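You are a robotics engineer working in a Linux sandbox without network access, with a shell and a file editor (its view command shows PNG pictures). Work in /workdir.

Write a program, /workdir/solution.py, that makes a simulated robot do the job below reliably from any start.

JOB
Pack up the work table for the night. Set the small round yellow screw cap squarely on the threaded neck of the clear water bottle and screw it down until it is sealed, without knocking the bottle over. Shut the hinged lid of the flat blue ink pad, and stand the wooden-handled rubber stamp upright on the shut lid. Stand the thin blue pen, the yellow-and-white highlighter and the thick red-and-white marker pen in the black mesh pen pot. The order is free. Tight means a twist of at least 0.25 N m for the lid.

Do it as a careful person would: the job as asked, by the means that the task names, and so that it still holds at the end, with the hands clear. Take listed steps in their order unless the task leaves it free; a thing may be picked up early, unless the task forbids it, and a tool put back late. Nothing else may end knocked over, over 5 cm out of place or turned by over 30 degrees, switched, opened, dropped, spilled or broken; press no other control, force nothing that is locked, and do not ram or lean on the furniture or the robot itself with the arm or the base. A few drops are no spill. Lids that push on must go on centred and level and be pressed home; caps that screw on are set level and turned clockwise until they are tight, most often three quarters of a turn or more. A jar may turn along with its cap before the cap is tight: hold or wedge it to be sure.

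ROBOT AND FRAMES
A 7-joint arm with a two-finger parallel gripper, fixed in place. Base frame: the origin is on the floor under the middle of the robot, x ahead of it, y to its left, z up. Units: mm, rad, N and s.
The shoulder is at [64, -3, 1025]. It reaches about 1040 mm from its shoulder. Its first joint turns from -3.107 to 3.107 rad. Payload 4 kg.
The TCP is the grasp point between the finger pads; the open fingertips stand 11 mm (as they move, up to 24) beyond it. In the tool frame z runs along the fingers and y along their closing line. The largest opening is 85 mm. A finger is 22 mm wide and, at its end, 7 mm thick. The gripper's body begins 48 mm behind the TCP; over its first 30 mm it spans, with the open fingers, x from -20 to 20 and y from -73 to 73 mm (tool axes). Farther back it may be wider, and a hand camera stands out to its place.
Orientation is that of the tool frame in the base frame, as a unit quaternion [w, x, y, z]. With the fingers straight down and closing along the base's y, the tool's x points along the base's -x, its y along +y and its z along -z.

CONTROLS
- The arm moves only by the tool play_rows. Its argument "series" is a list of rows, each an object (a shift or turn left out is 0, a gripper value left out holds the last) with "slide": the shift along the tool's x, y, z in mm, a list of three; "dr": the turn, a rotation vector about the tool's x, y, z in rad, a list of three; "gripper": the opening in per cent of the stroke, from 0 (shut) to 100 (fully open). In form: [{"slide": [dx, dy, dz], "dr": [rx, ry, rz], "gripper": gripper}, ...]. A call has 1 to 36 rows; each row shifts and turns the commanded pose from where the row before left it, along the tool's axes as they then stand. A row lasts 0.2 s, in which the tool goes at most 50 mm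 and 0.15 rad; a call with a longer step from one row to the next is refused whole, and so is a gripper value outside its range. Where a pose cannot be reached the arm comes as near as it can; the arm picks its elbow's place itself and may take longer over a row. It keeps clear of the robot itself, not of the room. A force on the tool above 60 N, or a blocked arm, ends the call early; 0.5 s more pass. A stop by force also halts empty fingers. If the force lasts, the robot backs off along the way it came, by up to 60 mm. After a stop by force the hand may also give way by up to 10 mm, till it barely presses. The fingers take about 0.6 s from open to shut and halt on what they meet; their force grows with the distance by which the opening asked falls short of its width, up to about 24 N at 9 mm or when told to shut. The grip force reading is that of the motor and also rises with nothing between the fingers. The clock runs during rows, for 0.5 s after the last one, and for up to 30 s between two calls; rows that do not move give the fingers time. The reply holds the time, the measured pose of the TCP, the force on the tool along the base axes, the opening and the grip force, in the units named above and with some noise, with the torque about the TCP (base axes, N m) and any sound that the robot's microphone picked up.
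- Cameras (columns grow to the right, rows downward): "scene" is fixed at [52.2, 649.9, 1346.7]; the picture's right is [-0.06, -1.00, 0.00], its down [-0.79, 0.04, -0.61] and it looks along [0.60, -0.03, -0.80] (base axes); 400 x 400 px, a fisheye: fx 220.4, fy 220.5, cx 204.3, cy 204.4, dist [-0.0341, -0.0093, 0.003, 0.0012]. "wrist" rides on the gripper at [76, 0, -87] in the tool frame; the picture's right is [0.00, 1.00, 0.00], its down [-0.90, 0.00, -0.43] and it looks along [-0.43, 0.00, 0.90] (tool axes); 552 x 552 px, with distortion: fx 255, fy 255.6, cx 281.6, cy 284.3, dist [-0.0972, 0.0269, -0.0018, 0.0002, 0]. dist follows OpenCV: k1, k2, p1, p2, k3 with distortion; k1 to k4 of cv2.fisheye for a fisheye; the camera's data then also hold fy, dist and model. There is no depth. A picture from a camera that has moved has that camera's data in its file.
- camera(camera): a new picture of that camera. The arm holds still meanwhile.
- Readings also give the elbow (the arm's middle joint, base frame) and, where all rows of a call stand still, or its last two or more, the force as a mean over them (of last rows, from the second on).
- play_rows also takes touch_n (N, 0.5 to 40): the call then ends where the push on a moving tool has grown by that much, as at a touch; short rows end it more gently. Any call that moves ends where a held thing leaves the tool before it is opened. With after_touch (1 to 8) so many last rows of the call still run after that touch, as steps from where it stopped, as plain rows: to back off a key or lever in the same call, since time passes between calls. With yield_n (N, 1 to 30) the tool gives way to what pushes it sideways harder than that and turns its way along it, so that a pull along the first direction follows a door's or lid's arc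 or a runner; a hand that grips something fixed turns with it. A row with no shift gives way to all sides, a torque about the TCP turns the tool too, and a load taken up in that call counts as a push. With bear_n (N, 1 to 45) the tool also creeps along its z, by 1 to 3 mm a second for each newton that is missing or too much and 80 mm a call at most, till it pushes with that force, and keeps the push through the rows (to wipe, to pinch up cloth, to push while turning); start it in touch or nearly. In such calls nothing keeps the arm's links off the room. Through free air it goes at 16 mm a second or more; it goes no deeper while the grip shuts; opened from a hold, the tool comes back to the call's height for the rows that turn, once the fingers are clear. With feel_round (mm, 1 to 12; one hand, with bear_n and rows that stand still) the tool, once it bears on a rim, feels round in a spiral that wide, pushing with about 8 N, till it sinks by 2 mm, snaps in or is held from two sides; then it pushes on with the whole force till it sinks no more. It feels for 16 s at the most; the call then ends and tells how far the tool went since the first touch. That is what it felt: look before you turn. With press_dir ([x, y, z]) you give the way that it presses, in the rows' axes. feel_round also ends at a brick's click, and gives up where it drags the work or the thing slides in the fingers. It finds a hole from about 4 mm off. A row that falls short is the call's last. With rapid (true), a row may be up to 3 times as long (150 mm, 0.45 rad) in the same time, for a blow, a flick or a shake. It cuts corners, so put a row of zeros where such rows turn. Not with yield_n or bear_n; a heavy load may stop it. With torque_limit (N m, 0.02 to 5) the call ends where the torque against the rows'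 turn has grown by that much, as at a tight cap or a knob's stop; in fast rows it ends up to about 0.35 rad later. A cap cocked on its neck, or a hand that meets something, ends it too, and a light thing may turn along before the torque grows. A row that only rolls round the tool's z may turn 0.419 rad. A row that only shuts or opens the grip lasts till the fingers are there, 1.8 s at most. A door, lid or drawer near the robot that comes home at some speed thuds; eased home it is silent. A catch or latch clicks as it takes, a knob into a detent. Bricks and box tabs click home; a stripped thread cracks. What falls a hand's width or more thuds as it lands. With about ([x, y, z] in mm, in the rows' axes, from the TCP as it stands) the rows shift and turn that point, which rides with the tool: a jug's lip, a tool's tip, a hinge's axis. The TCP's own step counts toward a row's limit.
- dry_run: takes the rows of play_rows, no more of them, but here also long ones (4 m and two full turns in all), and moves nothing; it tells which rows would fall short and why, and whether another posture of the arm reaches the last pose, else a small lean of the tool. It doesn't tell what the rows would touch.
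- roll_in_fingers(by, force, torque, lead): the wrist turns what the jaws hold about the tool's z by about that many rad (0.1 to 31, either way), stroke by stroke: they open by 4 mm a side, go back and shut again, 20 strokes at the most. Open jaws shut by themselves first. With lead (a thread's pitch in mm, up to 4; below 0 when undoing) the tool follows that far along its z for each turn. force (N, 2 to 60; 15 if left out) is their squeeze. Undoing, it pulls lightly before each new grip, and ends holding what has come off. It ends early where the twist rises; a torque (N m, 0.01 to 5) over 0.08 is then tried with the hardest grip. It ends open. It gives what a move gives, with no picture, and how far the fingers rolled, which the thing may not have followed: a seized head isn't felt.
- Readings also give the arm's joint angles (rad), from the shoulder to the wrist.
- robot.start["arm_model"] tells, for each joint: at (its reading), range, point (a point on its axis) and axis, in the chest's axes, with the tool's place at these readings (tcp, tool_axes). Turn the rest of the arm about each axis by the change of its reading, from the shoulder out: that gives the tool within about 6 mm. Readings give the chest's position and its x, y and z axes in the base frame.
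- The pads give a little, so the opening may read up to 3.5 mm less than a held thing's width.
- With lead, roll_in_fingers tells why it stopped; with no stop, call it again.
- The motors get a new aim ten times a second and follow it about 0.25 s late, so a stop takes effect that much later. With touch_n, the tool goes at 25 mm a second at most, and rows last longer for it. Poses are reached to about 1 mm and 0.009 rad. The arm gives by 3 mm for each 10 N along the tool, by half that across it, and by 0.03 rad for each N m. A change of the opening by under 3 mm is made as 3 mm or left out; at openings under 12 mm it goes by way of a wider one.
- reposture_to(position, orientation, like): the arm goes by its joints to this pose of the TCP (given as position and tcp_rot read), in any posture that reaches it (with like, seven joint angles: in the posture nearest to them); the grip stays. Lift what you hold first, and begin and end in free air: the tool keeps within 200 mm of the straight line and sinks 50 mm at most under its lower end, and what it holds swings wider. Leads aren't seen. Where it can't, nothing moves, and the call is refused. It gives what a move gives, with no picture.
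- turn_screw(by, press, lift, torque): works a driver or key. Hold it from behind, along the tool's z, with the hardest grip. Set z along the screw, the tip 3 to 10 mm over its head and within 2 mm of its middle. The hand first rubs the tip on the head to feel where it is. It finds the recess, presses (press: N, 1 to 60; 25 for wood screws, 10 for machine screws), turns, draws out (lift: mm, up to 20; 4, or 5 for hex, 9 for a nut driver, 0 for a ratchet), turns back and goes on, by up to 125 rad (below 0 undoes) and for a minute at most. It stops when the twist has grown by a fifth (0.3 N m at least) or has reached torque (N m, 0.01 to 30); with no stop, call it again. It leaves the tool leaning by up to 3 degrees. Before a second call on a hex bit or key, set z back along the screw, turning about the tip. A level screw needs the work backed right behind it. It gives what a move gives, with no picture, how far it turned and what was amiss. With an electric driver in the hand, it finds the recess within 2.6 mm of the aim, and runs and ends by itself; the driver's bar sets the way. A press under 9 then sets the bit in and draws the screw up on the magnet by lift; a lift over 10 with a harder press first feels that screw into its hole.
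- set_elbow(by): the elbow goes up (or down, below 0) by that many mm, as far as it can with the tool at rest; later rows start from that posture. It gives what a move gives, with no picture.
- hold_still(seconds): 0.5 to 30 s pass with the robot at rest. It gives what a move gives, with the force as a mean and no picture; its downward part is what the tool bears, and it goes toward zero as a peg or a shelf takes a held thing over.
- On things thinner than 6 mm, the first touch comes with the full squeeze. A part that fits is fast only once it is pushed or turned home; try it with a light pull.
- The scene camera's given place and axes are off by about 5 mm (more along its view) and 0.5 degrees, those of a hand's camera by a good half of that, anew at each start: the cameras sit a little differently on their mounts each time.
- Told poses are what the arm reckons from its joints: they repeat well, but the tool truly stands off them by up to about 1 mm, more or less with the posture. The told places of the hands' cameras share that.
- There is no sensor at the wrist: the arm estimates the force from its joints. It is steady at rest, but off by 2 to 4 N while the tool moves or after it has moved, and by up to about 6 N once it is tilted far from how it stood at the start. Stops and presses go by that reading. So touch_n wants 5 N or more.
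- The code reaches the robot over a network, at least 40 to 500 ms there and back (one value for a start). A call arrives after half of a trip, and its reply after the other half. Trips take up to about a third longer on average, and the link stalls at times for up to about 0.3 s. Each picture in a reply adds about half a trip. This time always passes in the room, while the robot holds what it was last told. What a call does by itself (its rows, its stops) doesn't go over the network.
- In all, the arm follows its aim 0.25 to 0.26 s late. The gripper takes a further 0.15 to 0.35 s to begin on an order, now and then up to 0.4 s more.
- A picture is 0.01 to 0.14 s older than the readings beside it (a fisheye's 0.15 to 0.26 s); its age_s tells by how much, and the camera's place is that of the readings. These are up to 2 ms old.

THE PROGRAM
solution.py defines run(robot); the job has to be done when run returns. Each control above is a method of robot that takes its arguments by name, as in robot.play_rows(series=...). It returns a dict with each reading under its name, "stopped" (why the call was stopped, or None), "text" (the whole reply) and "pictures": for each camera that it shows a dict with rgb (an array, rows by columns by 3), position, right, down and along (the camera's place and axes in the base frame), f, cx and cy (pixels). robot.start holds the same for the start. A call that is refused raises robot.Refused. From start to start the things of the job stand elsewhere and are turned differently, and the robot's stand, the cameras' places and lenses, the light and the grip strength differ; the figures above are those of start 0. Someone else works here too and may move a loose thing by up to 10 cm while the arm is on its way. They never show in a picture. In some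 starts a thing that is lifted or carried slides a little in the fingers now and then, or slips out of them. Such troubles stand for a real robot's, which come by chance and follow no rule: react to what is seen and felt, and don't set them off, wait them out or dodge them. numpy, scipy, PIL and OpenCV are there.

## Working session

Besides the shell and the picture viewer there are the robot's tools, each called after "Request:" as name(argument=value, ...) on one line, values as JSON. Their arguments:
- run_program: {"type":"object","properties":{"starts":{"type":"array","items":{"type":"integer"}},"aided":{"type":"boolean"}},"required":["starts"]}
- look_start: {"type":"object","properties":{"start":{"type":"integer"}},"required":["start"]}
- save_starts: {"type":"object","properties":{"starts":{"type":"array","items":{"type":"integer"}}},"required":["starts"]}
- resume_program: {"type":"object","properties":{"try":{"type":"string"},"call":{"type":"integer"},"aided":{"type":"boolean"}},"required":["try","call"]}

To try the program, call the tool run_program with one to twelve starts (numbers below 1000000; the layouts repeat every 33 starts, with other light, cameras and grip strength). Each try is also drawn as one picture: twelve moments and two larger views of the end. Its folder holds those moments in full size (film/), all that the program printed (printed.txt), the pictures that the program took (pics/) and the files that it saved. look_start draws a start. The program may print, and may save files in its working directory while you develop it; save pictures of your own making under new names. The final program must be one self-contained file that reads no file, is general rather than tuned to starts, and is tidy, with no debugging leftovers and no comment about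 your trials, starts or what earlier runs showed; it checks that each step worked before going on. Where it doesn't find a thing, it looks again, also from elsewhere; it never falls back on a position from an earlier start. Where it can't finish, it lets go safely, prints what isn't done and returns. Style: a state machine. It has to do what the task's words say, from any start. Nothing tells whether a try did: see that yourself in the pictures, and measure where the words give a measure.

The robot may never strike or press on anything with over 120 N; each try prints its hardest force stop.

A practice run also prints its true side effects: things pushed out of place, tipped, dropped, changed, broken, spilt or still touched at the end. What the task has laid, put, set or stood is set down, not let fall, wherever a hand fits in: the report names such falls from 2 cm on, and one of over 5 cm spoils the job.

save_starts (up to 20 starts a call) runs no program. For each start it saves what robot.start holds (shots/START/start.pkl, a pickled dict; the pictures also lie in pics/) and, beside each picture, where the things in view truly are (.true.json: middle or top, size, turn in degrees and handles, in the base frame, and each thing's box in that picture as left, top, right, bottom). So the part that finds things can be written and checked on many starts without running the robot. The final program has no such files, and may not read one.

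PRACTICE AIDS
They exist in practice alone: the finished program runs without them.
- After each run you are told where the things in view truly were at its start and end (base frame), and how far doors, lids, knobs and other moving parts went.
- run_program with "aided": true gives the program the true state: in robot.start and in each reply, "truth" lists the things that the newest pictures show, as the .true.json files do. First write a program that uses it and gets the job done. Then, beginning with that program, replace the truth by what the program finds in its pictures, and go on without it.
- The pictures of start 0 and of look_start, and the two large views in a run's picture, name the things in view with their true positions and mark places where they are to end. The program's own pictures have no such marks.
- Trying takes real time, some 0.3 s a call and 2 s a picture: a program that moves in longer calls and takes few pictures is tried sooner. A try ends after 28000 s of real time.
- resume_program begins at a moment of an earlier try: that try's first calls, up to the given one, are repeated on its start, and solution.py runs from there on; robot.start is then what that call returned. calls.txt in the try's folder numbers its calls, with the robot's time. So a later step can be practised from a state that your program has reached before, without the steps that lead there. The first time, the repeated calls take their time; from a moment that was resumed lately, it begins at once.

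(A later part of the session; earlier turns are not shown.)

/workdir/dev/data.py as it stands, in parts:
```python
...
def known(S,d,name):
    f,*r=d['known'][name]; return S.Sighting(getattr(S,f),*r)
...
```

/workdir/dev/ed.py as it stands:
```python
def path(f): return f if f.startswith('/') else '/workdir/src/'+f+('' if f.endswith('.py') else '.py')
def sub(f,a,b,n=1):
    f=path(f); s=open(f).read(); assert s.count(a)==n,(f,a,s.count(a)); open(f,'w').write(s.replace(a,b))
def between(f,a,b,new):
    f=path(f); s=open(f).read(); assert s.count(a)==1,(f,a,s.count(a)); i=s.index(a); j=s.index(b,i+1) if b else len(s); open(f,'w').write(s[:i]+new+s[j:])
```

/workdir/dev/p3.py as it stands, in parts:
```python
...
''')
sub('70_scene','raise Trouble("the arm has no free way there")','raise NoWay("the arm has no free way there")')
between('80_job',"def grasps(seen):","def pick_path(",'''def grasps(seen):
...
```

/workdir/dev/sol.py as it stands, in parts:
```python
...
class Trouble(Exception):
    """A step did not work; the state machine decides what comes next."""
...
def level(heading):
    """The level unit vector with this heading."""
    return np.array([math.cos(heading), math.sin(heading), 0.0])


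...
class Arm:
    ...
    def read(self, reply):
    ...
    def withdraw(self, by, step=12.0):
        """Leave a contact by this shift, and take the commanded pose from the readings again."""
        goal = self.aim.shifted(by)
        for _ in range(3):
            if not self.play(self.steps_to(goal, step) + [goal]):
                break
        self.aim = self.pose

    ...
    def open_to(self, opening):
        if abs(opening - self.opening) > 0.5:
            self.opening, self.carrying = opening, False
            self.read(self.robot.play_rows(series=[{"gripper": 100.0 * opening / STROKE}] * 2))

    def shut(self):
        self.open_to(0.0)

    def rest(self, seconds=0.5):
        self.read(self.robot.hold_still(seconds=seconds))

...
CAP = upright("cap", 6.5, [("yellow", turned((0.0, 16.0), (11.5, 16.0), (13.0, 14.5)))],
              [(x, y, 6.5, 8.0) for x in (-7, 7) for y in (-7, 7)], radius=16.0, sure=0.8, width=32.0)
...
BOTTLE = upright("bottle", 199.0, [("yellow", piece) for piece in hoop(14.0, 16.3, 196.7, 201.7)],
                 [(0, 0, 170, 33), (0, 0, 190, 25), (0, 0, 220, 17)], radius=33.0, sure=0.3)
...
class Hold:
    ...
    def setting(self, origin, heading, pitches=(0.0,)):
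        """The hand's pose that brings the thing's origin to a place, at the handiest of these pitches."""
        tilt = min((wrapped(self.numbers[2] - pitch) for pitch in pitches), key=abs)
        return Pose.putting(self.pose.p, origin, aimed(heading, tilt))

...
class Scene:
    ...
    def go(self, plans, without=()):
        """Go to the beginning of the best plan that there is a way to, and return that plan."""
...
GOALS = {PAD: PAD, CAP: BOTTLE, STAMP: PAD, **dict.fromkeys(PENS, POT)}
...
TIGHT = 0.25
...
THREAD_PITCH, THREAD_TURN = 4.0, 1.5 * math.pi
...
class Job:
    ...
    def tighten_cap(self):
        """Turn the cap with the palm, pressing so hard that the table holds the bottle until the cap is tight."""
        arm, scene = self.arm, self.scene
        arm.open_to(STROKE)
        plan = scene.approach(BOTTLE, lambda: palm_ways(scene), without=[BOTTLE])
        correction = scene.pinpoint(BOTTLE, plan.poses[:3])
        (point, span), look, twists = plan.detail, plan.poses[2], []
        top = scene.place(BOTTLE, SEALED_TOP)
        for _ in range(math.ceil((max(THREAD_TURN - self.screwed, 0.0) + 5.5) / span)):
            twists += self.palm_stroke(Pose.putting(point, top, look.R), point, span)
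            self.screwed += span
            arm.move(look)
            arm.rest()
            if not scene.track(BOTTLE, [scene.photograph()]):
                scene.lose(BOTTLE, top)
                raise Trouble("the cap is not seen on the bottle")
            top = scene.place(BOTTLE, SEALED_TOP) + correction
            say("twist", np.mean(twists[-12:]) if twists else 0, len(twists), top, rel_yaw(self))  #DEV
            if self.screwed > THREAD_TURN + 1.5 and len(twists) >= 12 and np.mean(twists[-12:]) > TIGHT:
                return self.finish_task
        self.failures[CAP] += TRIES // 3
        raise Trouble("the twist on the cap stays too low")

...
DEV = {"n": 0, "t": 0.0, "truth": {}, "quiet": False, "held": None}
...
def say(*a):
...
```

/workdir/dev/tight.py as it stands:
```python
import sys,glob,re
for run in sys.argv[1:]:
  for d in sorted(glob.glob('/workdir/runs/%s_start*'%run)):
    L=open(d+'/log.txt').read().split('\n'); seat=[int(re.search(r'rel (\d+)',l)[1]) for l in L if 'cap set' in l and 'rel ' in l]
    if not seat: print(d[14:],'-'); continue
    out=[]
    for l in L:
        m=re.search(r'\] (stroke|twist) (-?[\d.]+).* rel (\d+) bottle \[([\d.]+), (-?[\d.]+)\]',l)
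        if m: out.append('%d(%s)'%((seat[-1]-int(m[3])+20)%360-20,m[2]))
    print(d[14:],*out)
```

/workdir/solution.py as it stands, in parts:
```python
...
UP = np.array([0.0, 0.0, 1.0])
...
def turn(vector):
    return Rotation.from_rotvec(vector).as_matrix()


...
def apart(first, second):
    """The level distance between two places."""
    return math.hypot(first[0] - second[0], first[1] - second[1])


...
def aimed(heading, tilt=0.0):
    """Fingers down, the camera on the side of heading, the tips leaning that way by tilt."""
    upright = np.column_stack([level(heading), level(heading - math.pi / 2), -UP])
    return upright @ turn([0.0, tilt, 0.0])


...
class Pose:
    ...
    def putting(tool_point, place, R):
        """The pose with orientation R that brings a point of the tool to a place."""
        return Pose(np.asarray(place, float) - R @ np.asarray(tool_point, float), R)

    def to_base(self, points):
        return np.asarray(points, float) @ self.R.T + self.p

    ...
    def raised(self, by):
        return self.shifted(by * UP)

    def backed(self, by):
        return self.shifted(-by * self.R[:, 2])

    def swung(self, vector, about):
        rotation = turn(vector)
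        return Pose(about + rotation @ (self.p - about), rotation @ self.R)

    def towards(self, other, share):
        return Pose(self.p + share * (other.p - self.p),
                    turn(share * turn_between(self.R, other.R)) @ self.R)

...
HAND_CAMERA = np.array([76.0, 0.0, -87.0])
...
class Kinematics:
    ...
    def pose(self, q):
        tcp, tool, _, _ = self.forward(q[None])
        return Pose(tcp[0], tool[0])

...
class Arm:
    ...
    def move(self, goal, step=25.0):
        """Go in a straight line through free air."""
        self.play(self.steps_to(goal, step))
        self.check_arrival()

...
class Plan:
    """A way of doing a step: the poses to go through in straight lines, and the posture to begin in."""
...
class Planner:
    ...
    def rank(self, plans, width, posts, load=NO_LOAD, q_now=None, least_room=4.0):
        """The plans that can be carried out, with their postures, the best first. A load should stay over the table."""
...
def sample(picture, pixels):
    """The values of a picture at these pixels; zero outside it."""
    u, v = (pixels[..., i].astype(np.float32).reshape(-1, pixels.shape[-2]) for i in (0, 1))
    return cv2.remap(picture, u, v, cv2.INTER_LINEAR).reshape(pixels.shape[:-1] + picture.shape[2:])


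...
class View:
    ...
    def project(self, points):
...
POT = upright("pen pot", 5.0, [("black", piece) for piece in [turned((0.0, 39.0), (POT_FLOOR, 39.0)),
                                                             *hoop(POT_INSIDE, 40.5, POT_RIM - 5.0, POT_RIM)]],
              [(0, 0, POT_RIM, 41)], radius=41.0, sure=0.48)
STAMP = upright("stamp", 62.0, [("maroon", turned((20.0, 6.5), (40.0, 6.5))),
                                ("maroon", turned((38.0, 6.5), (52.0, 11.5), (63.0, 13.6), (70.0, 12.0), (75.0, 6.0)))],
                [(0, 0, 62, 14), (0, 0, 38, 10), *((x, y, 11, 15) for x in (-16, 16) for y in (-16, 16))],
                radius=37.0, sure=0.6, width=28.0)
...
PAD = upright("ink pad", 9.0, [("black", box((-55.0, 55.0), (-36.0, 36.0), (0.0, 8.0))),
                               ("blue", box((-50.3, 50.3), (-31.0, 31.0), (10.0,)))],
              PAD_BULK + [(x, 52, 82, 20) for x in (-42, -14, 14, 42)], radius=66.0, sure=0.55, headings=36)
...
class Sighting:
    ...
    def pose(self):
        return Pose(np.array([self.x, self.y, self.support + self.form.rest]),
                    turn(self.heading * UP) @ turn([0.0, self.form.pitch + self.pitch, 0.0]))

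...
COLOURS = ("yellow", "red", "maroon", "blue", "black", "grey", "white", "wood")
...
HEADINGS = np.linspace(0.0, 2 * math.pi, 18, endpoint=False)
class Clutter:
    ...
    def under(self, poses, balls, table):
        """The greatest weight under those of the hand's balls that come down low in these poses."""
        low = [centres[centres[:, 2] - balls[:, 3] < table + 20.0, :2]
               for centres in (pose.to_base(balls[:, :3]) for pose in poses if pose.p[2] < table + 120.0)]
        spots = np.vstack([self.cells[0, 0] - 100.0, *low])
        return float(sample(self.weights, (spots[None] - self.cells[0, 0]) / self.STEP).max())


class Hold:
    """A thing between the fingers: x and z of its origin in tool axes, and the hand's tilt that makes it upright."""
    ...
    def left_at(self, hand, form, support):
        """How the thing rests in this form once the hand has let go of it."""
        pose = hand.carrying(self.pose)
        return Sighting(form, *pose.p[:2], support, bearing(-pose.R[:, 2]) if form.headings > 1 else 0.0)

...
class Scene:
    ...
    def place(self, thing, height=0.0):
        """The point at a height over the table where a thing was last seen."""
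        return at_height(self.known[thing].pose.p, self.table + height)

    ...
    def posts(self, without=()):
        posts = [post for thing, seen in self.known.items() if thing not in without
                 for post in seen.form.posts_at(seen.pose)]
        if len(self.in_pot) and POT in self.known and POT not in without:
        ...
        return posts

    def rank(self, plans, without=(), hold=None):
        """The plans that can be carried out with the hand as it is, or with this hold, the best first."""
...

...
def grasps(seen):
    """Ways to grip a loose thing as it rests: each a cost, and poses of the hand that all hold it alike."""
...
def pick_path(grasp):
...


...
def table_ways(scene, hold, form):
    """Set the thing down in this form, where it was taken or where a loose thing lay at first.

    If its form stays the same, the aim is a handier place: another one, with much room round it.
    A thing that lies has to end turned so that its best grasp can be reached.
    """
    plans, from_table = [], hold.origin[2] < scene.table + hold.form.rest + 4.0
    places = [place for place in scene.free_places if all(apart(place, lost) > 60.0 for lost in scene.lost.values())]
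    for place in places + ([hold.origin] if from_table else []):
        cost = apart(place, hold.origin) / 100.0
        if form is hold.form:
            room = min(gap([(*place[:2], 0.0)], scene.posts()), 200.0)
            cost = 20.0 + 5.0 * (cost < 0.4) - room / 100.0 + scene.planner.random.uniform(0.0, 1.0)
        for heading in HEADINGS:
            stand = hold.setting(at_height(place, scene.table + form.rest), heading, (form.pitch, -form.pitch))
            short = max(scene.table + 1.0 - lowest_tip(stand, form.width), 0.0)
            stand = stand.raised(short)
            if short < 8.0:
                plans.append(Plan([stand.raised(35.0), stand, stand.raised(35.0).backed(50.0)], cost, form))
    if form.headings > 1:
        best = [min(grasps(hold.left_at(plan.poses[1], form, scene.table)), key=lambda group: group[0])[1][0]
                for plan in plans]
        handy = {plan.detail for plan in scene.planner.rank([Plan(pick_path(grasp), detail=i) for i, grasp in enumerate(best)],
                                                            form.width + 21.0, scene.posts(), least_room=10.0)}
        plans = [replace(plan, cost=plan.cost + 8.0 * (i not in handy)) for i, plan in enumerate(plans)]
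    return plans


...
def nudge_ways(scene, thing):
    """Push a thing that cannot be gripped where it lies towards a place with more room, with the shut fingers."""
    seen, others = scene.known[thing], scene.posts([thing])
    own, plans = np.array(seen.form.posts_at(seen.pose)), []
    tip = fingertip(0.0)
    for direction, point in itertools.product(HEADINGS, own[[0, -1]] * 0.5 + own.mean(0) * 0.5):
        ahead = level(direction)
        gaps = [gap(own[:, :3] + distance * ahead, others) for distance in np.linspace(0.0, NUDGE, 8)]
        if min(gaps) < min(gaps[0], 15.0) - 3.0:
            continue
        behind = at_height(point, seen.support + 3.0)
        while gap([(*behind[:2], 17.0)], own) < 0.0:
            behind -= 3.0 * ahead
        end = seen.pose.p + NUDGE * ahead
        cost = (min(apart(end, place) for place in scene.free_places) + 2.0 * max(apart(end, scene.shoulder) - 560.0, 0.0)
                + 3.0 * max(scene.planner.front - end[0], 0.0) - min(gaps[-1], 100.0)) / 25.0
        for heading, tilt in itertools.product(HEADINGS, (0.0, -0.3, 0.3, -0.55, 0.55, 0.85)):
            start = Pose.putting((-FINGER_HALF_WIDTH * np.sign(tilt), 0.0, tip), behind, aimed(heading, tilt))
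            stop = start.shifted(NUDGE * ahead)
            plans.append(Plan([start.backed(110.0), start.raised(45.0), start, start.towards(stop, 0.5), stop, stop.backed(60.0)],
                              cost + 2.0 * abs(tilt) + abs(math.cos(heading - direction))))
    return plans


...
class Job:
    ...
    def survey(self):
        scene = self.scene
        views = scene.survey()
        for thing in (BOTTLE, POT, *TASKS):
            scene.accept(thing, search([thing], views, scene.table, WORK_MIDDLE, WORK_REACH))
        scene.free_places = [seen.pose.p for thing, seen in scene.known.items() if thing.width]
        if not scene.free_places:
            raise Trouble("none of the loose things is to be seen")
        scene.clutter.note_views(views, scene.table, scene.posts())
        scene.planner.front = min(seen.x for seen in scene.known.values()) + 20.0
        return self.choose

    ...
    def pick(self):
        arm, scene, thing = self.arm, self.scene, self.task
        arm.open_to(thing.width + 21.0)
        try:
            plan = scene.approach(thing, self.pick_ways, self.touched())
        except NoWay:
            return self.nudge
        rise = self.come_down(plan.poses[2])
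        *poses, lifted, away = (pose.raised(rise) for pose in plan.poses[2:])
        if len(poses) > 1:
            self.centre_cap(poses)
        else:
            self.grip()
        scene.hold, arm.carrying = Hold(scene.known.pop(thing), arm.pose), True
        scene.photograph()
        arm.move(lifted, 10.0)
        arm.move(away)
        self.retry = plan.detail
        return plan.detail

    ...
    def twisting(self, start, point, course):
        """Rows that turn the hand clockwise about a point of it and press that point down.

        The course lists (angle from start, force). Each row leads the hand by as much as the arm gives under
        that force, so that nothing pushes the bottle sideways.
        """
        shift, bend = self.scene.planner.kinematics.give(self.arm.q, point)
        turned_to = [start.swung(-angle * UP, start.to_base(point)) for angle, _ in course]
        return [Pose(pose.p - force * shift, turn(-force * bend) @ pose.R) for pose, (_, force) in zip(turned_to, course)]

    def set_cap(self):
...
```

```bash
cd /workdir; cp -r src bak/src_047; python3 dev/tight.py 047 2>&1 | cut -c1-160; cat dev/tr.sh
```

```text
047_start14 215(3.80) 271(0.25) 271(0.33)
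047_start15 210(3.80) 271(0.40) 270(0.39)
047_start17 214(3.80) 269(0.51) 269(0.50)
047_start18 215(3.80) 270(0.45) 270(0.45)
047_start20 215(3.80) 270(0.39) 270(0.23) 270(0.26)
047_start21 215(3.80) 270(0.55) 269(0.43)
047_start22 210(3.80) 271(0.45) 270(0.38)
047_start24 215(3.80) 270(0.31) 270(0.36)
047_start25 214(3.80) 270(0.27) 270(0.29)
047_start27 216(3.80) 271(0.30) 270(0.33)
047_start30 203(3.80) 270(0.24) 270(0.25) 271(0.32)
047_start32 216(3.80) 270(0.55) 270(0.57)
#!/bin/bash
# usage: tr.sh RUN [before]: the lines before each trouble, and odd ones
for d in /workdir/runs/$1_start*; do echo "--- $(basename $d)"; sed -n '/== choose/,$p' $d/log.txt | grep -v "\] go\|== choose\|== finish\|palm \|SOUND heard: click\|\] grip\|== recover\|refused" | python3 -c "
import sys,re
L=sys.stdin.read().split('\n'); B=${2:-3}; show=set()
for i,l in enumerate(L):
    if 'TROUBLE' in l: show|=set(range(i-B,i+1))
    if re.search('LOW|MOVED|NONE|SOUND|NOT IN SIGHT|other posture|== nudge|== put_down|REACH|inspect',l): show.add(i)
    m=re.search(r'err (-?[\d.]+),(-?[\d.]+)',l)
    if m and max(abs(float(m[1])),abs(float(m[2])))>4: show.add(i)
    m=re.search(r'lowered \w+ \[[^,]*,[^,]*,([^\]]*)\]',l)
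    if m and abs(float(m[1]))>6: show.add(i)
for i in sorted(show): print(L[i][:${W:-150}])
print('seat tries',sum('cap set' in l for l in L),'| twists',[l.split()[2] for l in L if '] twist' in l])
"; echo "refused $(grep -c refused $d/log.txt)"; done
```

```bash
cd /workdir && bash dev/tr.sh 047 2 2>&1 | cut -c1-170 | head -150
```

```text
--- 047_start14
[219] held HIGHLIGHTER 0.91 bias [0.3,0.55,-0.01] change [0.,0.,0.] px 1.2 true [1.55,-0.28,0.32] v27
[222] STOPPED stopped in row 3: the held thing left the tool; the commanded pose is now the measured one
[222] TROUBLE it slipped out of the fingers
[239] inspect ('HIGHLIGHTER', 0.82, 3285, 0.0, 0.0) ('HIGHLIGHTER', 0.83, 3276, 0.0, 0.0) ('HIGHLIGHTER', 0.83, 3268, 0.0, 0.0) ('HIGHLIGHTER', 0.83, 
[574] other posture [-0.35,-0.03,0.3,1.96,-0.52,1.52,2.15] [-0.65,-0.02,0.,1.95,-0.53,1.53,2.16]
[579] other posture [-0.35,-0.03,0.3,1.96,-0.52,1.52,2.15] [-0.65,-0.02,0.,1.95,-0.53,1.53,2.16]
seat tries 1 | twists ['0.25', '0.33']
refused 0
--- 047_start15
[284] held THIN_PEN 0.87 bias [-1.3,2.69,0.01] change [0.,0.,0.] px 1.9 true [0.82,0.43,0.81] v35
[287] STOPPED stopped in row 3: the held thing left the tool; the commanded pose is now the measured one
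[287] TROUBLE it slipped out of the fingers
[303] inspect ('THIN_PEN', 0.78, 1389, 0.0, 0.0) ('THIN_PEN', 0.78, 1369, 0.0, 0.0) ('THIN_PEN', 0.78, 1368, 0.0, 0.0) ('THIN_PEN', 0.78, 1163, -0.7, 
seat tries 1 | twists ['0.40', '0.39']
refused 4
--- 047_start17
[352] MOVED marker pen [805.0, 162.0, 843.0] -> [784.0, 159.0, 842.0] 37.00 35.00 21
seat tries 2 | twists ['0.51', '0.50']
refused 4
--- 047_start18
seat tries 1 | twists ['0.45', '0.45']
refused 1
--- 047_start20
[262] STOPPED the held thing left the tool; the commanded pose is now the measured one
[262] SOUND heard: thud ['heard']
[262] TROUBLE it slipped out of the fingers
[290] inspect ('THIN_PEN', 0.75, 1185, 0.0, 0.0) ('THIN_PEN', 0.75, 1157, 0.0, 0.0) ('THIN_PEN', 0.76, 1017, -1.7, 0.01) ('THIN_PEN', 0.76, 1016, -1.8
[388] held CAP 0.98 bias [0.45,-0.57,-0.02] change [0.,0.,0.] px 0.2 true [0.23,-0.42,-0.23] v50
[390] STOPPED stopped in row 3: the held thing left the tool; the commanded pose is now the measured one
[390] TROUBLE it slipped out of the fingers
[408] inspect ('CAP', 1.0, 2058, 0.0, 0.0) ('CAP', 1.0, 1723, 1.6, 0.0) ('CAP_ON_EDGE', 0.82, 1402, 0.0, 0.0)
seat tries 7 | twists ['0.39', '0.23', '0.26']
refused 2
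--- 047_start21
[56] confirm ink pad NOT IN SIGHT v8
[242] confirm thin pen 1.00 0.86 0.48 0.00 v34
[244] came down True 17.25 [-1.1,-0.3,1.5]
[244] TROUBLE a finger came down on something
[261] inspect ('THIN_PEN', 0.81, 1454, 0.0, 0.0) ('THIN_PEN', 0.83, 1434, 0.0, 0.0) ('THIN_PEN', 0.82, 1431, 0.0, 0.0) ('THIN_PEN', 0.8, 1209, 1.1, -0
[270] confirm thin pen 1.00 0.87 0.81 0.00 v40
[271] came down True 17.45 [-0.6,1.,0.7]
[271] TROUBLE a finger came down on something
[288] inspect ('THIN_PEN', 0.81, 1430, 0.0, 0.0) ('THIN_PEN', 0.81, 1398, 0.0, 0.0) ('THIN_PEN', 0.82, 1387, 0.0, 0.0) ('THIN_PEN', 0.81, 1188, 1.3, 0
[301] find THIN_PEN 0.81/0.00 [641.2,-19.] 97   err 0.2,5.0,0.0 tilt 0 v45 
[312] == put_down thin pen
[333] inspect ('POT', 0.64, 3731, 0.0, 0.0) ('POT', 0.64, 3730, 0.0, 0.0) ('POT', 0.64, 3722, 0.0, 0.0) ('POT', 0.64, 3719, 0.0, 0.0)
[354] inspect ('THIN_PEN', 0.76, 1273, 0.0, 0.0) ('THIN_PEN', 0.77, 1264, 0.0, 0.0) ('THIN_PEN', 0.76, 1257, 0.0, 0.0) ('THIN_PEN', 0.77, 1091, -1.0, 
seat tries 1 | twists ['0.55', '0.43']
refused 2
--- 047_start22
[100] MOVED lid [510.0, 300.0, 786.0] -> [419.0, 323.0, 786.0] -90.00 -23.00 0
[100] STOPPED the held thing left the tool; the commanded pose is now the measured one
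[100] SOUND heard: thud ['heard']
[100] TROUBLE it slipped out of the fingers
[107] find STAMP_ON_END 0.71/0.60 [408.2,434.2] 165  {'STAMP': 0.48, 'LYING_STAMP': 0.69} err -32.2,6.4,10.7 tilt 88 v14 
[121] inspect ('LYING_STAMP', 0.94, 2305, 0.0, 0.0) ('LYING_STAMP', 0.95, 2304, 0.0, 0.0) ('STAMP_ON_END', 0.88, 2139, 0.0, 0.0) ('STAMP_ON_END', 0.9,
[160] confirm ink pad NOT IN SIGHT v21
[386] MOVED highlighter [808.0, 135.0, 851.0] -> [823.0, 151.0, 851.0] 82.00 83.00 162
seat tries 1 | twists ['0.45', '0.38']
refused 6
--- 047_start24
[330] MOVED pen pot [680.0, 94.0, 829.0] -> [672.0, 93.0, 829.0] 21.00 17.00 0
seat tries 11 | twists ['0.31', '0.36']
refused 0
--- 047_start25
seat tries 1 | twists ['0.27', '0.29']
refused 0
--- 047_start27
seat tries 1 | twists ['0.30', '0.33']
refused 2
--- 047_start30
[263] MOVED pen [359.0, 82.0, 785.0] -> [401.0, 50.0, 784.0] -91.00 -85.00 36
[263] confirm thin pen 1.00 -0.02 4.15 0.00 v34
[263] TROUBLE the thin pen has moved
[309] MOVED highlighter [782.0, 68.0, 851.0] -> [796.0, 86.0, 850.0] 84.00 82.00 161
seat tries 1 | twists ['0.24', '0.25', '0.32']
refused 0
--- 047_start32
[57] confirm ink pad NOT IN SIGHT v8
[322] SOUND heard: thud ['heard']
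[322] == set_cap cap
[323] STOPPED the held thing left the tool; the commanded pose is now the measured one
[323] TROUBLE it slipped out of the fingers
[340] inspect ('CAP', 0.99, 1934, 0.0, 0.0) ('CAP', 0.99, 1647, 3.2, 0.0) ('CAP_ON_EDGE', 0.83, 1357, 0.0, 0.0) ('CAP_ON_EDGE', 0.82, 1133, -1.6, 0.0)
seat tries 1 | twists ['0.55', '0.57']
refused 1
```

```bash
cd /workdir && python3 - <<'EOF'
import glob,re
n=0
for f in sorted(glob.glob('runs/0[1-4]*/log.txt')):
    L=open(f).read().split('\n'); g=None; st=None; thud=-9
    for i,l in enumerate(L):
        m=re.match(r'\[(\d+)\] (.*)',l)
        if not m: continue
        t=int(m[1]); s=m[2]
        if s.startswith('grip'): g=t
        if s.startswith('=='): st=s
        if 'thud' in s: thud=t
        if s.startswith('TROUBLE it slipped'): print(f.split('/')[1],st,'dt',None if g is None else t-g,'thud' if t-thud<8 else '')
EOF
```

```text
039_start26 == stand_pen thin pen dt 8 thud
041_start4 == set_stamp stamp dt 6 
041_start4 == set_stamp stamp dt 32 thud
043_start23 == put_down cap dt 6 thud
043_start4 == pick thin pen dt 4 
043_start4 == pick thin pen dt 3 
043_start9 == pick thin pen dt 2 
045_start4 == pick marker pen dt 2 
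045_start4 == pick thin pen dt 2 
047_start14 == pick highlighter dt 3 
047_start15 == pick thin pen dt 3 
047_start20 == stand_pen thin pen dt 9 thud
047_start20 == pick cap dt 2 
047_start22 == set_stamp stamp dt 7 thud
047_start32 == set_cap cap dt 4 thud
```

```bash
cd /workdir && grep -n "spot\|lowered\|confirm pen pot\|MOVED\|find POT\|held [MHT]" runs/047_start24/log.txt | sed -n '1,200p' | awk -F: '$1>60' | cut -c1-160 | head -40; cat dev/build.py
```

```text
61:[178] lowered True [0.08,-0.17,-3.27] [1.3,1.3,-0.9]
62:[178] held MARKER 0.15 bias [-0.13,2.81,0.01] change [-2.49,2.,-0.01] px 1.5 true [0.92,0.09,1.16] v22
63:[178] confirm pen pot 0.87 0.62 0.70 0.00 v22
66:[198] find POT 0.71/0.00 [679.8,93.2]    err -0.2,-0.8 v24 
76:[227] held HIGHLIGHTER 0.87 bias [0.65,-0.36,0.] change [0.,0.,0.] px 0.9 true [-0.16,0.19,1.05] v27
79:[240] held HIGHLIGHTER 0.59 bias [0.65,-0.36,0.] change [-1.09,0.05,0.02] px 2.3 true [1.01,0.02,1.39] v28
80:[240] find POT 0.69/0.00 [681.,93.5]    err 1.0,-0.5 v28 
81:[243] held HIGHLIGHTER 0.50 bias [0.65,-0.36,0.] change [-2.21,1.33,0.] px 1.0 true [0.54,-0.,1.12] v29
82:[243] spot [9.3,16.,0.] [0.45,-0.77,-0.45] 17
83:[255] lowered True [0.22,0.37,-3.87] [1.3,1.,-0.3]
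84:[255] held HIGHLIGHTER 0.26 bias [0.65,-0.36,0.] change [-3.34,5.05,-0.03] px 2.7 true [1.02,0.02,1.6] v30
85:[255] confirm pen pot 0.80 0.65 1.24 0.00 v30
88:[279] find POT 0.63/0.00 [679.8,93.2]    err -0.2,-0.8 v32 
98:[301] held THIN_PEN 0.91 bias [-1.72,2.07,0.02] change [0.,0.,0.] px 1.9 true [-1.23,-1.45,-0.64] v35
101:[313] held THIN_PEN 0.90 bias [-1.72,2.07,0.02] change [-1.89,0.29,0.01] px 3.1 true [0.15,-0.86,-0.69] v36
102:[313] find POT 0.57/0.00 [679.5,94.5]    err -0.5,0.5 v36 
103:[316] held THIN_PEN 0.88 bias [-1.72,2.07,0.02] change [-1.92,0.44,0.01] px 0.1 true [0.57,-0.79,-1.02] v37
104:[316] spot [-22.,0.,0.] [0.16,0.88,-0.45] 39
105:[328] lowered True [0.28,-0.09,-5.45] [1.2,1.1,3.2]
106:[328] held THIN_PEN 0.74 bias [-1.72,2.07,0.02] change [2.88,-0.15,0.13] px 5.2 true [-4.26,-0.6,-0.57] v38
107:[328] confirm pen pot 0.90 0.43 2.38 0.00 v38
108:[330] MOVED pen pot [680.0, 94.0, 829.0] -> [672.0, 93.0, 829.0] 21.00 17.00 0
111:[348] find POT 0.56/0.00 [671.3,91.9]    err -0.7,-1.1 v40 
132:[406] lowered True [-0.44,0.17,-0.] [0.5,0.5,-0.2]
169:[630] find POT 0.56/0.00 [672.1,91.8]    err 0.1,-1.2 v60 
import glob,sys,re
final='final' in sys.argv
extra=[a for a in sys.argv[1:] if a.endswith('.py')]
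parts=[open(f).read() for f in sorted(glob.glob('/workdir/src/*.py'))]
s=''.join(parts)
if final: s=''.join(l for l in s.splitlines(True) if not l.rstrip().endswith('#DEV'))
else: s+='\n\n'+open('/workdir/dev/debug.py').read()+''.join('\n\n'+open(f).read() for f in extra)
out='/workdir/solution.py' if 'lib' not in sys.argv else '/workdir/dev/sol.py'
open(out,'w').write(s.rstrip('\n')+'\n'); compile(s,'solution.py','exec'); print('built',out,len(s.splitlines()),'lines')
```

```bash
cd /workdir && python3 - <<'EOF'
import sys; sys.path.insert(0,'dev')
from ed import *
sub('80_job','''        scene.hold, arm.carrying = Hold(scene.known.pop(thing), arm.pose), True
''','''        scene.hold, arm.carrying, self.retry = Hold(scene.known.pop(thing), arm.pose), True, plan.detail
''')
sub('80_job','''        arm.move(away)
        self.retry = plan.detail
''','''        arm.move(away)
''')
EOF
python3 dev/build.py final && grep -n "DEV\|say(\|report(\|watched(\|keep(\| note(\|sys\.\|rel_yaw" solution.py; awk 'length>120{print FILENAME":"FNR": "$0}' solution.py; cat src/10_geometry.py
```

```text
built /workdir/solution.py 2016 lines
solution.py:987:         covered = np.max([sample(view.evidence[COLOURS.index("wood")], view.project(spots)) for view in views], 0) <= 0.0
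solution.py:1114:         plans = [replace(plan, cost=plan.cost + 8.0 * self.clutter.under(plan.poses, balls, self.table)) for plan in plans]
solution.py:1159:         """A picture of a place from about this distance and slant; from another side than a view, or across a heading."""
solution.py:1340:     """Paths that first grip the cap at right angles to the grasp that lifts it, leaning alike or from straight above."""
solution.py:1384:         look = Pose.putting(HAND_CAMERA, scene.place(PAD) - 290.0 * aimed(heading, tilt + 0.1)[:, 2], aimed(heading, tilt))
solution.py:1447:     for heading, (tilt, span) in itertools.product(HEADINGS, ((0.0, 2.0), (0.0, 0.9), (0.3, 0.9), (0.45, 0.9), (0.6, 0.9))):
solution.py:1477:         handy = {plan.detail for plan in scene.planner.rank([Plan(pick_path(grasp), detail=i) for i, grasp in enumerate(best)],
solution.py:1502:         cost = (min(apart(end, place) for place in scene.free_places) + 2.0 * max(apart(end, scene.shoulder) - 560.0, 0.0)
solution.py:1507:             plans.append(Plan([start.backed(110.0), start.raised(45.0), start, start.towards(stop, 0.5), stop, stop.backed(60.0)],
solution.py:1703:         return [(stamp_ways, [PAD], self.set_stamp), righting] if self.task is STAMP else [(pen_ways, [POT], self.stand_pen)]
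solution.py:1708:         return [self.task, PAD] if scene.known[self.task].support > scene.table + 10.0 and PAD in self.done else [self.task]
solution.py:1917:         return [Pose(pose.p - force * shift, turn(-force * bend) @ pose.R) for pose, (_, force) in zip(turned_to, course)]
# ---------------------------------------------------------------------------- geometry

def turn(vector):
    return Rotation.from_rotvec(vector).as_matrix()


def turn_between(first, second):
    """The rotation vector, in base axes, that takes one orientation to another."""
    return Rotation.from_matrix(second @ np.swapaxes(first, -1, -2)).as_rotvec()


def level(heading):
    """The level unit vector with this heading."""
    return np.array([math.cos(heading), math.sin(heading), 0.0])


def at_height(place, z):
    return np.array([place[0], place[1], z], float)


def apart(first, second):
    """The level distance between two places."""
    return math.hypot(first[0] - second[0], first[1] - second[1])


def gap(first, second):
    """The least level gap between two sets of circles, each given as x, y, radius."""
    return min((apart(a, b) - a[2] - b[2] for a in first for b in second), default=np.inf)


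def wrapped(angle):
    return (angle + math.pi) % (2 * math.pi) - math.pi


def bearing(place):
    return math.atan2(place[1], place[0])


def aimed(heading, tilt=0.0):
    """Fingers down, the camera on the side of heading, the tips leaning that way by tilt."""
    upright = np.column_stack([level(heading), level(heading - math.pi / 2), -UP])
    return upright @ turn([0.0, tilt, 0.0])


@dataclass(frozen=True)
class Pose:
    p: np.ndarray
    R: np.ndarray

    @staticmethod
    def putting(tool_point, place, R):
        """The pose with orientation R that brings a point of the tool to a place."""
        return Pose(np.asarray(place, float) - R @ np.asarray(tool_point, float), R)

    def to_base(self, points):
        return np.asarray(points, float) @ self.R.T + self.p

    def to_tool(self, points):
        return (np.asarray(points, float) - self.p) @ self.R

    def carrying(self, inner):
        """Where something is that has the pose inner in these axes."""
        return Pose(self.to_base(inner.p), self.R @ inner.R)

    def seeing(self, other):
        """Another pose, in these axes."""
        return Pose(self.to_tool(other.p), self.R.T @ other.R)

    def shifted(self, by):
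        return Pose(self.p + by, self.R)

    def raised(self, by):
        return self.shifted(by * UP)

    def backed(self, by):
        return self.shifted(-by * self.R[:, 2])

    def swung(self, vector, about):
        rotation = turn(vector)
        return Pose(about + rotation @ (self.p - about), rotation @ self.R)

    def towards(self, other, share):
        return Pose(self.p + share * (other.p - self.p),
                    turn(share * turn_between(self.R, other.R)) @ self.R)

    def off(self, other):
        """The distance and the angle to another pose."""
        return np.linalg.norm(other.p - self.p), np.linalg.norm(turn_between(self.R, other.R))
```

```bash
cd /workdir && python3 - <<'EOF'
import sys; sys.path.insert(0,'dev')
from ed import *
sub('70_scene','''        covered = np.max([sample(view.evidence[COLOURS.index("wood")], view.project(spots)) for view in views], 0) <= 0.0
''','''        wood = COLOURS.index("wood")
        covered = np.max([sample(view.evidence[wood], view.project(spots)) for view in views], 0) <= 0.0
''')
sub('70_scene','''        plans = [replace(plan, cost=plan.cost + 8.0 * self.clutter.under(plan.poses, balls, self.table)) for plan in plans]
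''','''        plans = [replace(plan, cost=plan.cost + 8.0 * self.clutter.under(plan.poses, balls, self.table))
                 for plan in plans]
''')
sub('70_scene','''"""A picture of a place from about this distance and slant; from another side than a view, or across a heading."""''',
 '''"""A picture of a place from about this distance and slant; if asked, unlike a view or across a heading."""''')
sub('80_job','''"""Paths that first grip the cap at right angles to the grasp that lifts it, leaning alike or from straight above."""''',
 '''"""Paths that first grip the cap at right angles to the grasp that lifts it, leaning alike or from above."""''')
sub('80_job','''        look = Pose.putting(HAND_CAMERA, scene.place(PAD) - 290.0 * aimed(heading, tilt + 0.1)[:, 2], aimed(heading, tilt))
''','''        camera = scene.place(PAD) - 290.0 * aimed(heading, tilt + 0.1)[:, 2]
        look = Pose.putting(HAND_CAMERA, camera, aimed(heading, tilt))
''')
sub('80_job','''    for heading, (tilt, span) in itertools.product(HEADINGS, ((0.0, 2.0), (0.0, 0.9), (0.3, 0.9), (0.45, 0.9), (0.6, 0.9))):
''','''    tilts_and_spans = ((0.0, 2.0), (0.0, 0.9), (0.3, 0.9), (0.45, 0.9), (0.6, 0.9))
    for heading, (tilt, span) in itertools.product(HEADINGS, tilts_and_spans):
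''')
between('80_job','''        best = [min(grasps(hold.left_at''','''        plans = [replace(plan, cost=plan.cost + 8.0 * (i not in handy))''','''        picks = []
        for i, plan in enumerate(plans):
            _, best = min(grasps(hold.left_at(plan.poses[1], form, scene.table)), key=lambda group: group[0])
            picks.append(Plan(pick_path(best[0]), detail=i))
        handy = {pick.detail for pick in scene.planner.rank(picks, form.width + 21.0, scene.posts(), least_room=10.0)}
''')
between('80_job','''        cost = (min(apart(end, place) for place in scene.free_places)''','''        for heading, tilt in itertools.product(HEADINGS, (0.0, -0.3, 0.3''','''        cost = (min(apart(end, place) for place in scene.free_places) - min(gaps[-1], 100.0)
                + 2.0 * max(apart(end, scene.shoulder) - 560.0, 0.0)
                + 3.0 * max(scene.planner.front - end[0], 0.0)) / 25.0
''')
sub('80_job','''            plans.append(Plan([start.backed(110.0), start.raised(45.0), start, start.towards(stop, 0.5), stop, stop.backed(60.0)],
                              cost + 2.0 * abs(tilt) + abs(math.cos(heading - direction))))
''','''            poses = [start.backed(110.0), start.raised(45.0), start, start.towards(stop, 0.5), stop, stop.backed(60.0)]
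            plans.append(Plan(poses, cost + 2.0 * abs(tilt) + abs(math.cos(heading - direction))))
''')
sub('80_job','''        return [(stamp_ways, [PAD], self.set_stamp), righting] if self.task is STAMP else [(pen_ways, [POT], self.stand_pen)]
''','''        if self.task is STAMP:
            return [(stamp_ways, [PAD], self.set_stamp), righting]
        return [(pen_ways, [POT], self.stand_pen)]
''')
sub('80_job','''        scene = self.scene
        return [self.task, PAD] if scene.known[self.task].support > scene.table + 10.0 and PAD in self.done else [self.task]
''','''        raised = self.scene.known[self.task].support > self.scene.table + 10.0
        return [self.task, PAD] if raised and PAD in self.done else [self.task]
''')
sub('80_job','''        turned_to = [start.swung(-angle * UP, start.to_base(point)) for angle, _ in course]
        return [Pose(pose.p - force * shift, turn(-force * bend) @ pose.R) for pose, (_, force) in zip(turned_to, course)]
''','''        turned_to = [(start.swung(-angle * UP, start.to_base(point)), force) for angle, force in course]
        return [Pose(pose.p - force * shift, turn(-force * bend) @ pose.R) for pose, force in turned_to]
''')
EOF
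python3 dev/build.py final && awk 'length>120{print FILENAME":"FNR": "$0}' solution.py
cat > dev/lint.py <<'EOF'
import ast,builtins,re,sys
s=open('/workdir/solution.py').read(); t=ast.parse(s)
names=set(dir(builtins)); stores=set(); loads=set(); attrs=set(); defs=set()
for n in ast.walk(t):
    if isinstance(n,ast.Name): (stores if isinstance(n.ctx,ast.Store) else loads).add(n.id)
    elif isinstance(n,(ast.FunctionDef,ast.ClassDef)): stores.add(n.name); defs.add(n.name)
    elif isinstance(n,ast.arg): stores.add(n.arg)
    elif isinstance(n,ast.alias): stores.add((n.asname or n.name))
    elif isinstance(n,ast.ExceptHandler) and n.name: stores.add(n.name)
    elif isinstance(n,ast.Attribute) and isinstance(n.ctx,ast.Load): attrs.add(n.attr)
print('undefined',loads-stores-names); print('unused',stores-loads-attrs-{'_','run','__init__'})
st={n.attr for n in ast.walk(t) if isinstance(n,ast.Attribute) and isinstance(n.ctx,ast.Store)}
print('attrs never read',st-attrs)
for f in ast.walk(t):
    if isinstance(f,ast.FunctionDef):
        a={n.id for n in ast.walk(f) if isinstance(n,ast.Name) and isinstance(n.ctx,ast.Store)}|{x.arg for x in f.args.args}
        b={n.id for n in ast.walk(f) if isinstance(n,ast.Name) and isinstance(n.ctx,ast.Load)}
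        if a-b-{'_','self'}: print(f.name,'unused local',a-b-{'_','self'})
EOF
python3 dev/lint.py
```

```text
built /workdir/solution.py 2024 lines
undefined set()
unused set()
attrs never read set()
```

```bash
cd /workdir && python3 - <<'EOF'
import sys; sys.path.insert(0,'dev')
from ed import *
sub('80_job','''            if self.screwed > THREAD_TURN + 1.5 and len(twists) >= 12 and np.mean(twists[-12:]) > TIGHT:
                return self.finish_task
''','''            if self.screwed > THREAD_TURN + 1.5 and len(twists) >= 12 and np.mean(twists[-12:]) > TIGHT:
                print(f"The cap is tight: it holds a twist of {np.mean(twists[-12:]):.2f} N m.")
                return self.finish_task
''')
EOF
cat > dev/e10.py <<'EOF'
DEV["rel"]=1
def dropper(name):
    old = getattr(Job, name)
    def state(self):
        scene, arm, hold = self.scene, self.arm, self.scene.hold
        rng = DEV.setdefault("rng", np.random.default_rng(int(abs(scene.mount[3]) * 1e3)))
        done = DEV.setdefault("dropped", set())
        if self.task not in done:
            done.add(self.task)
            if self.task is CAP or rng.random() < 0.6:
                near = [GOALS[self.task], BOTTLE, POT][rng.integers(3)] if self.task is not CAP else [BOTTLE, BOTTLE, POT][rng.integers(3)]
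                r = rng.uniform(45.0, 75.0) if self.task is CAP else rng.uniform(30.0, 90.0)
                place = scene.place(near) + r * level(rng.uniform(0, 6.28))
                place[0] = max(place[0], scene.planner.front + 30)
                plans = [Plan([hold.setting(place + (hold.form.rest + h) * UP, heading, (hold.form.pitch,))], h / 10.0) for heading in HEADINGS for h in (40, 70, 100, 140, 180, 220, 260)]
                plan = scene.go(plans)
                say("DROP", self.task.name, "near", near.name, place, "r", r, "h", plan.poses[0].p[2] - scene.table)
                arm.open_to(hold.form.width + 12.0); arm.rest(1.5); arm.withdraw(-40.0 * arm.pose.R[:, 2]); arm.shut()
                raise Trouble("dropped on purpose")
        return old(self)
    state.__name__ = name
    setattr(Job, name, state)
for name in ("set_cap", "set_stamp", "stand_pen"): dropper(name)
EOF
python3 dev/build.py dev/e10.py
```

```text
built /workdir/solution.py 2151 lines
```

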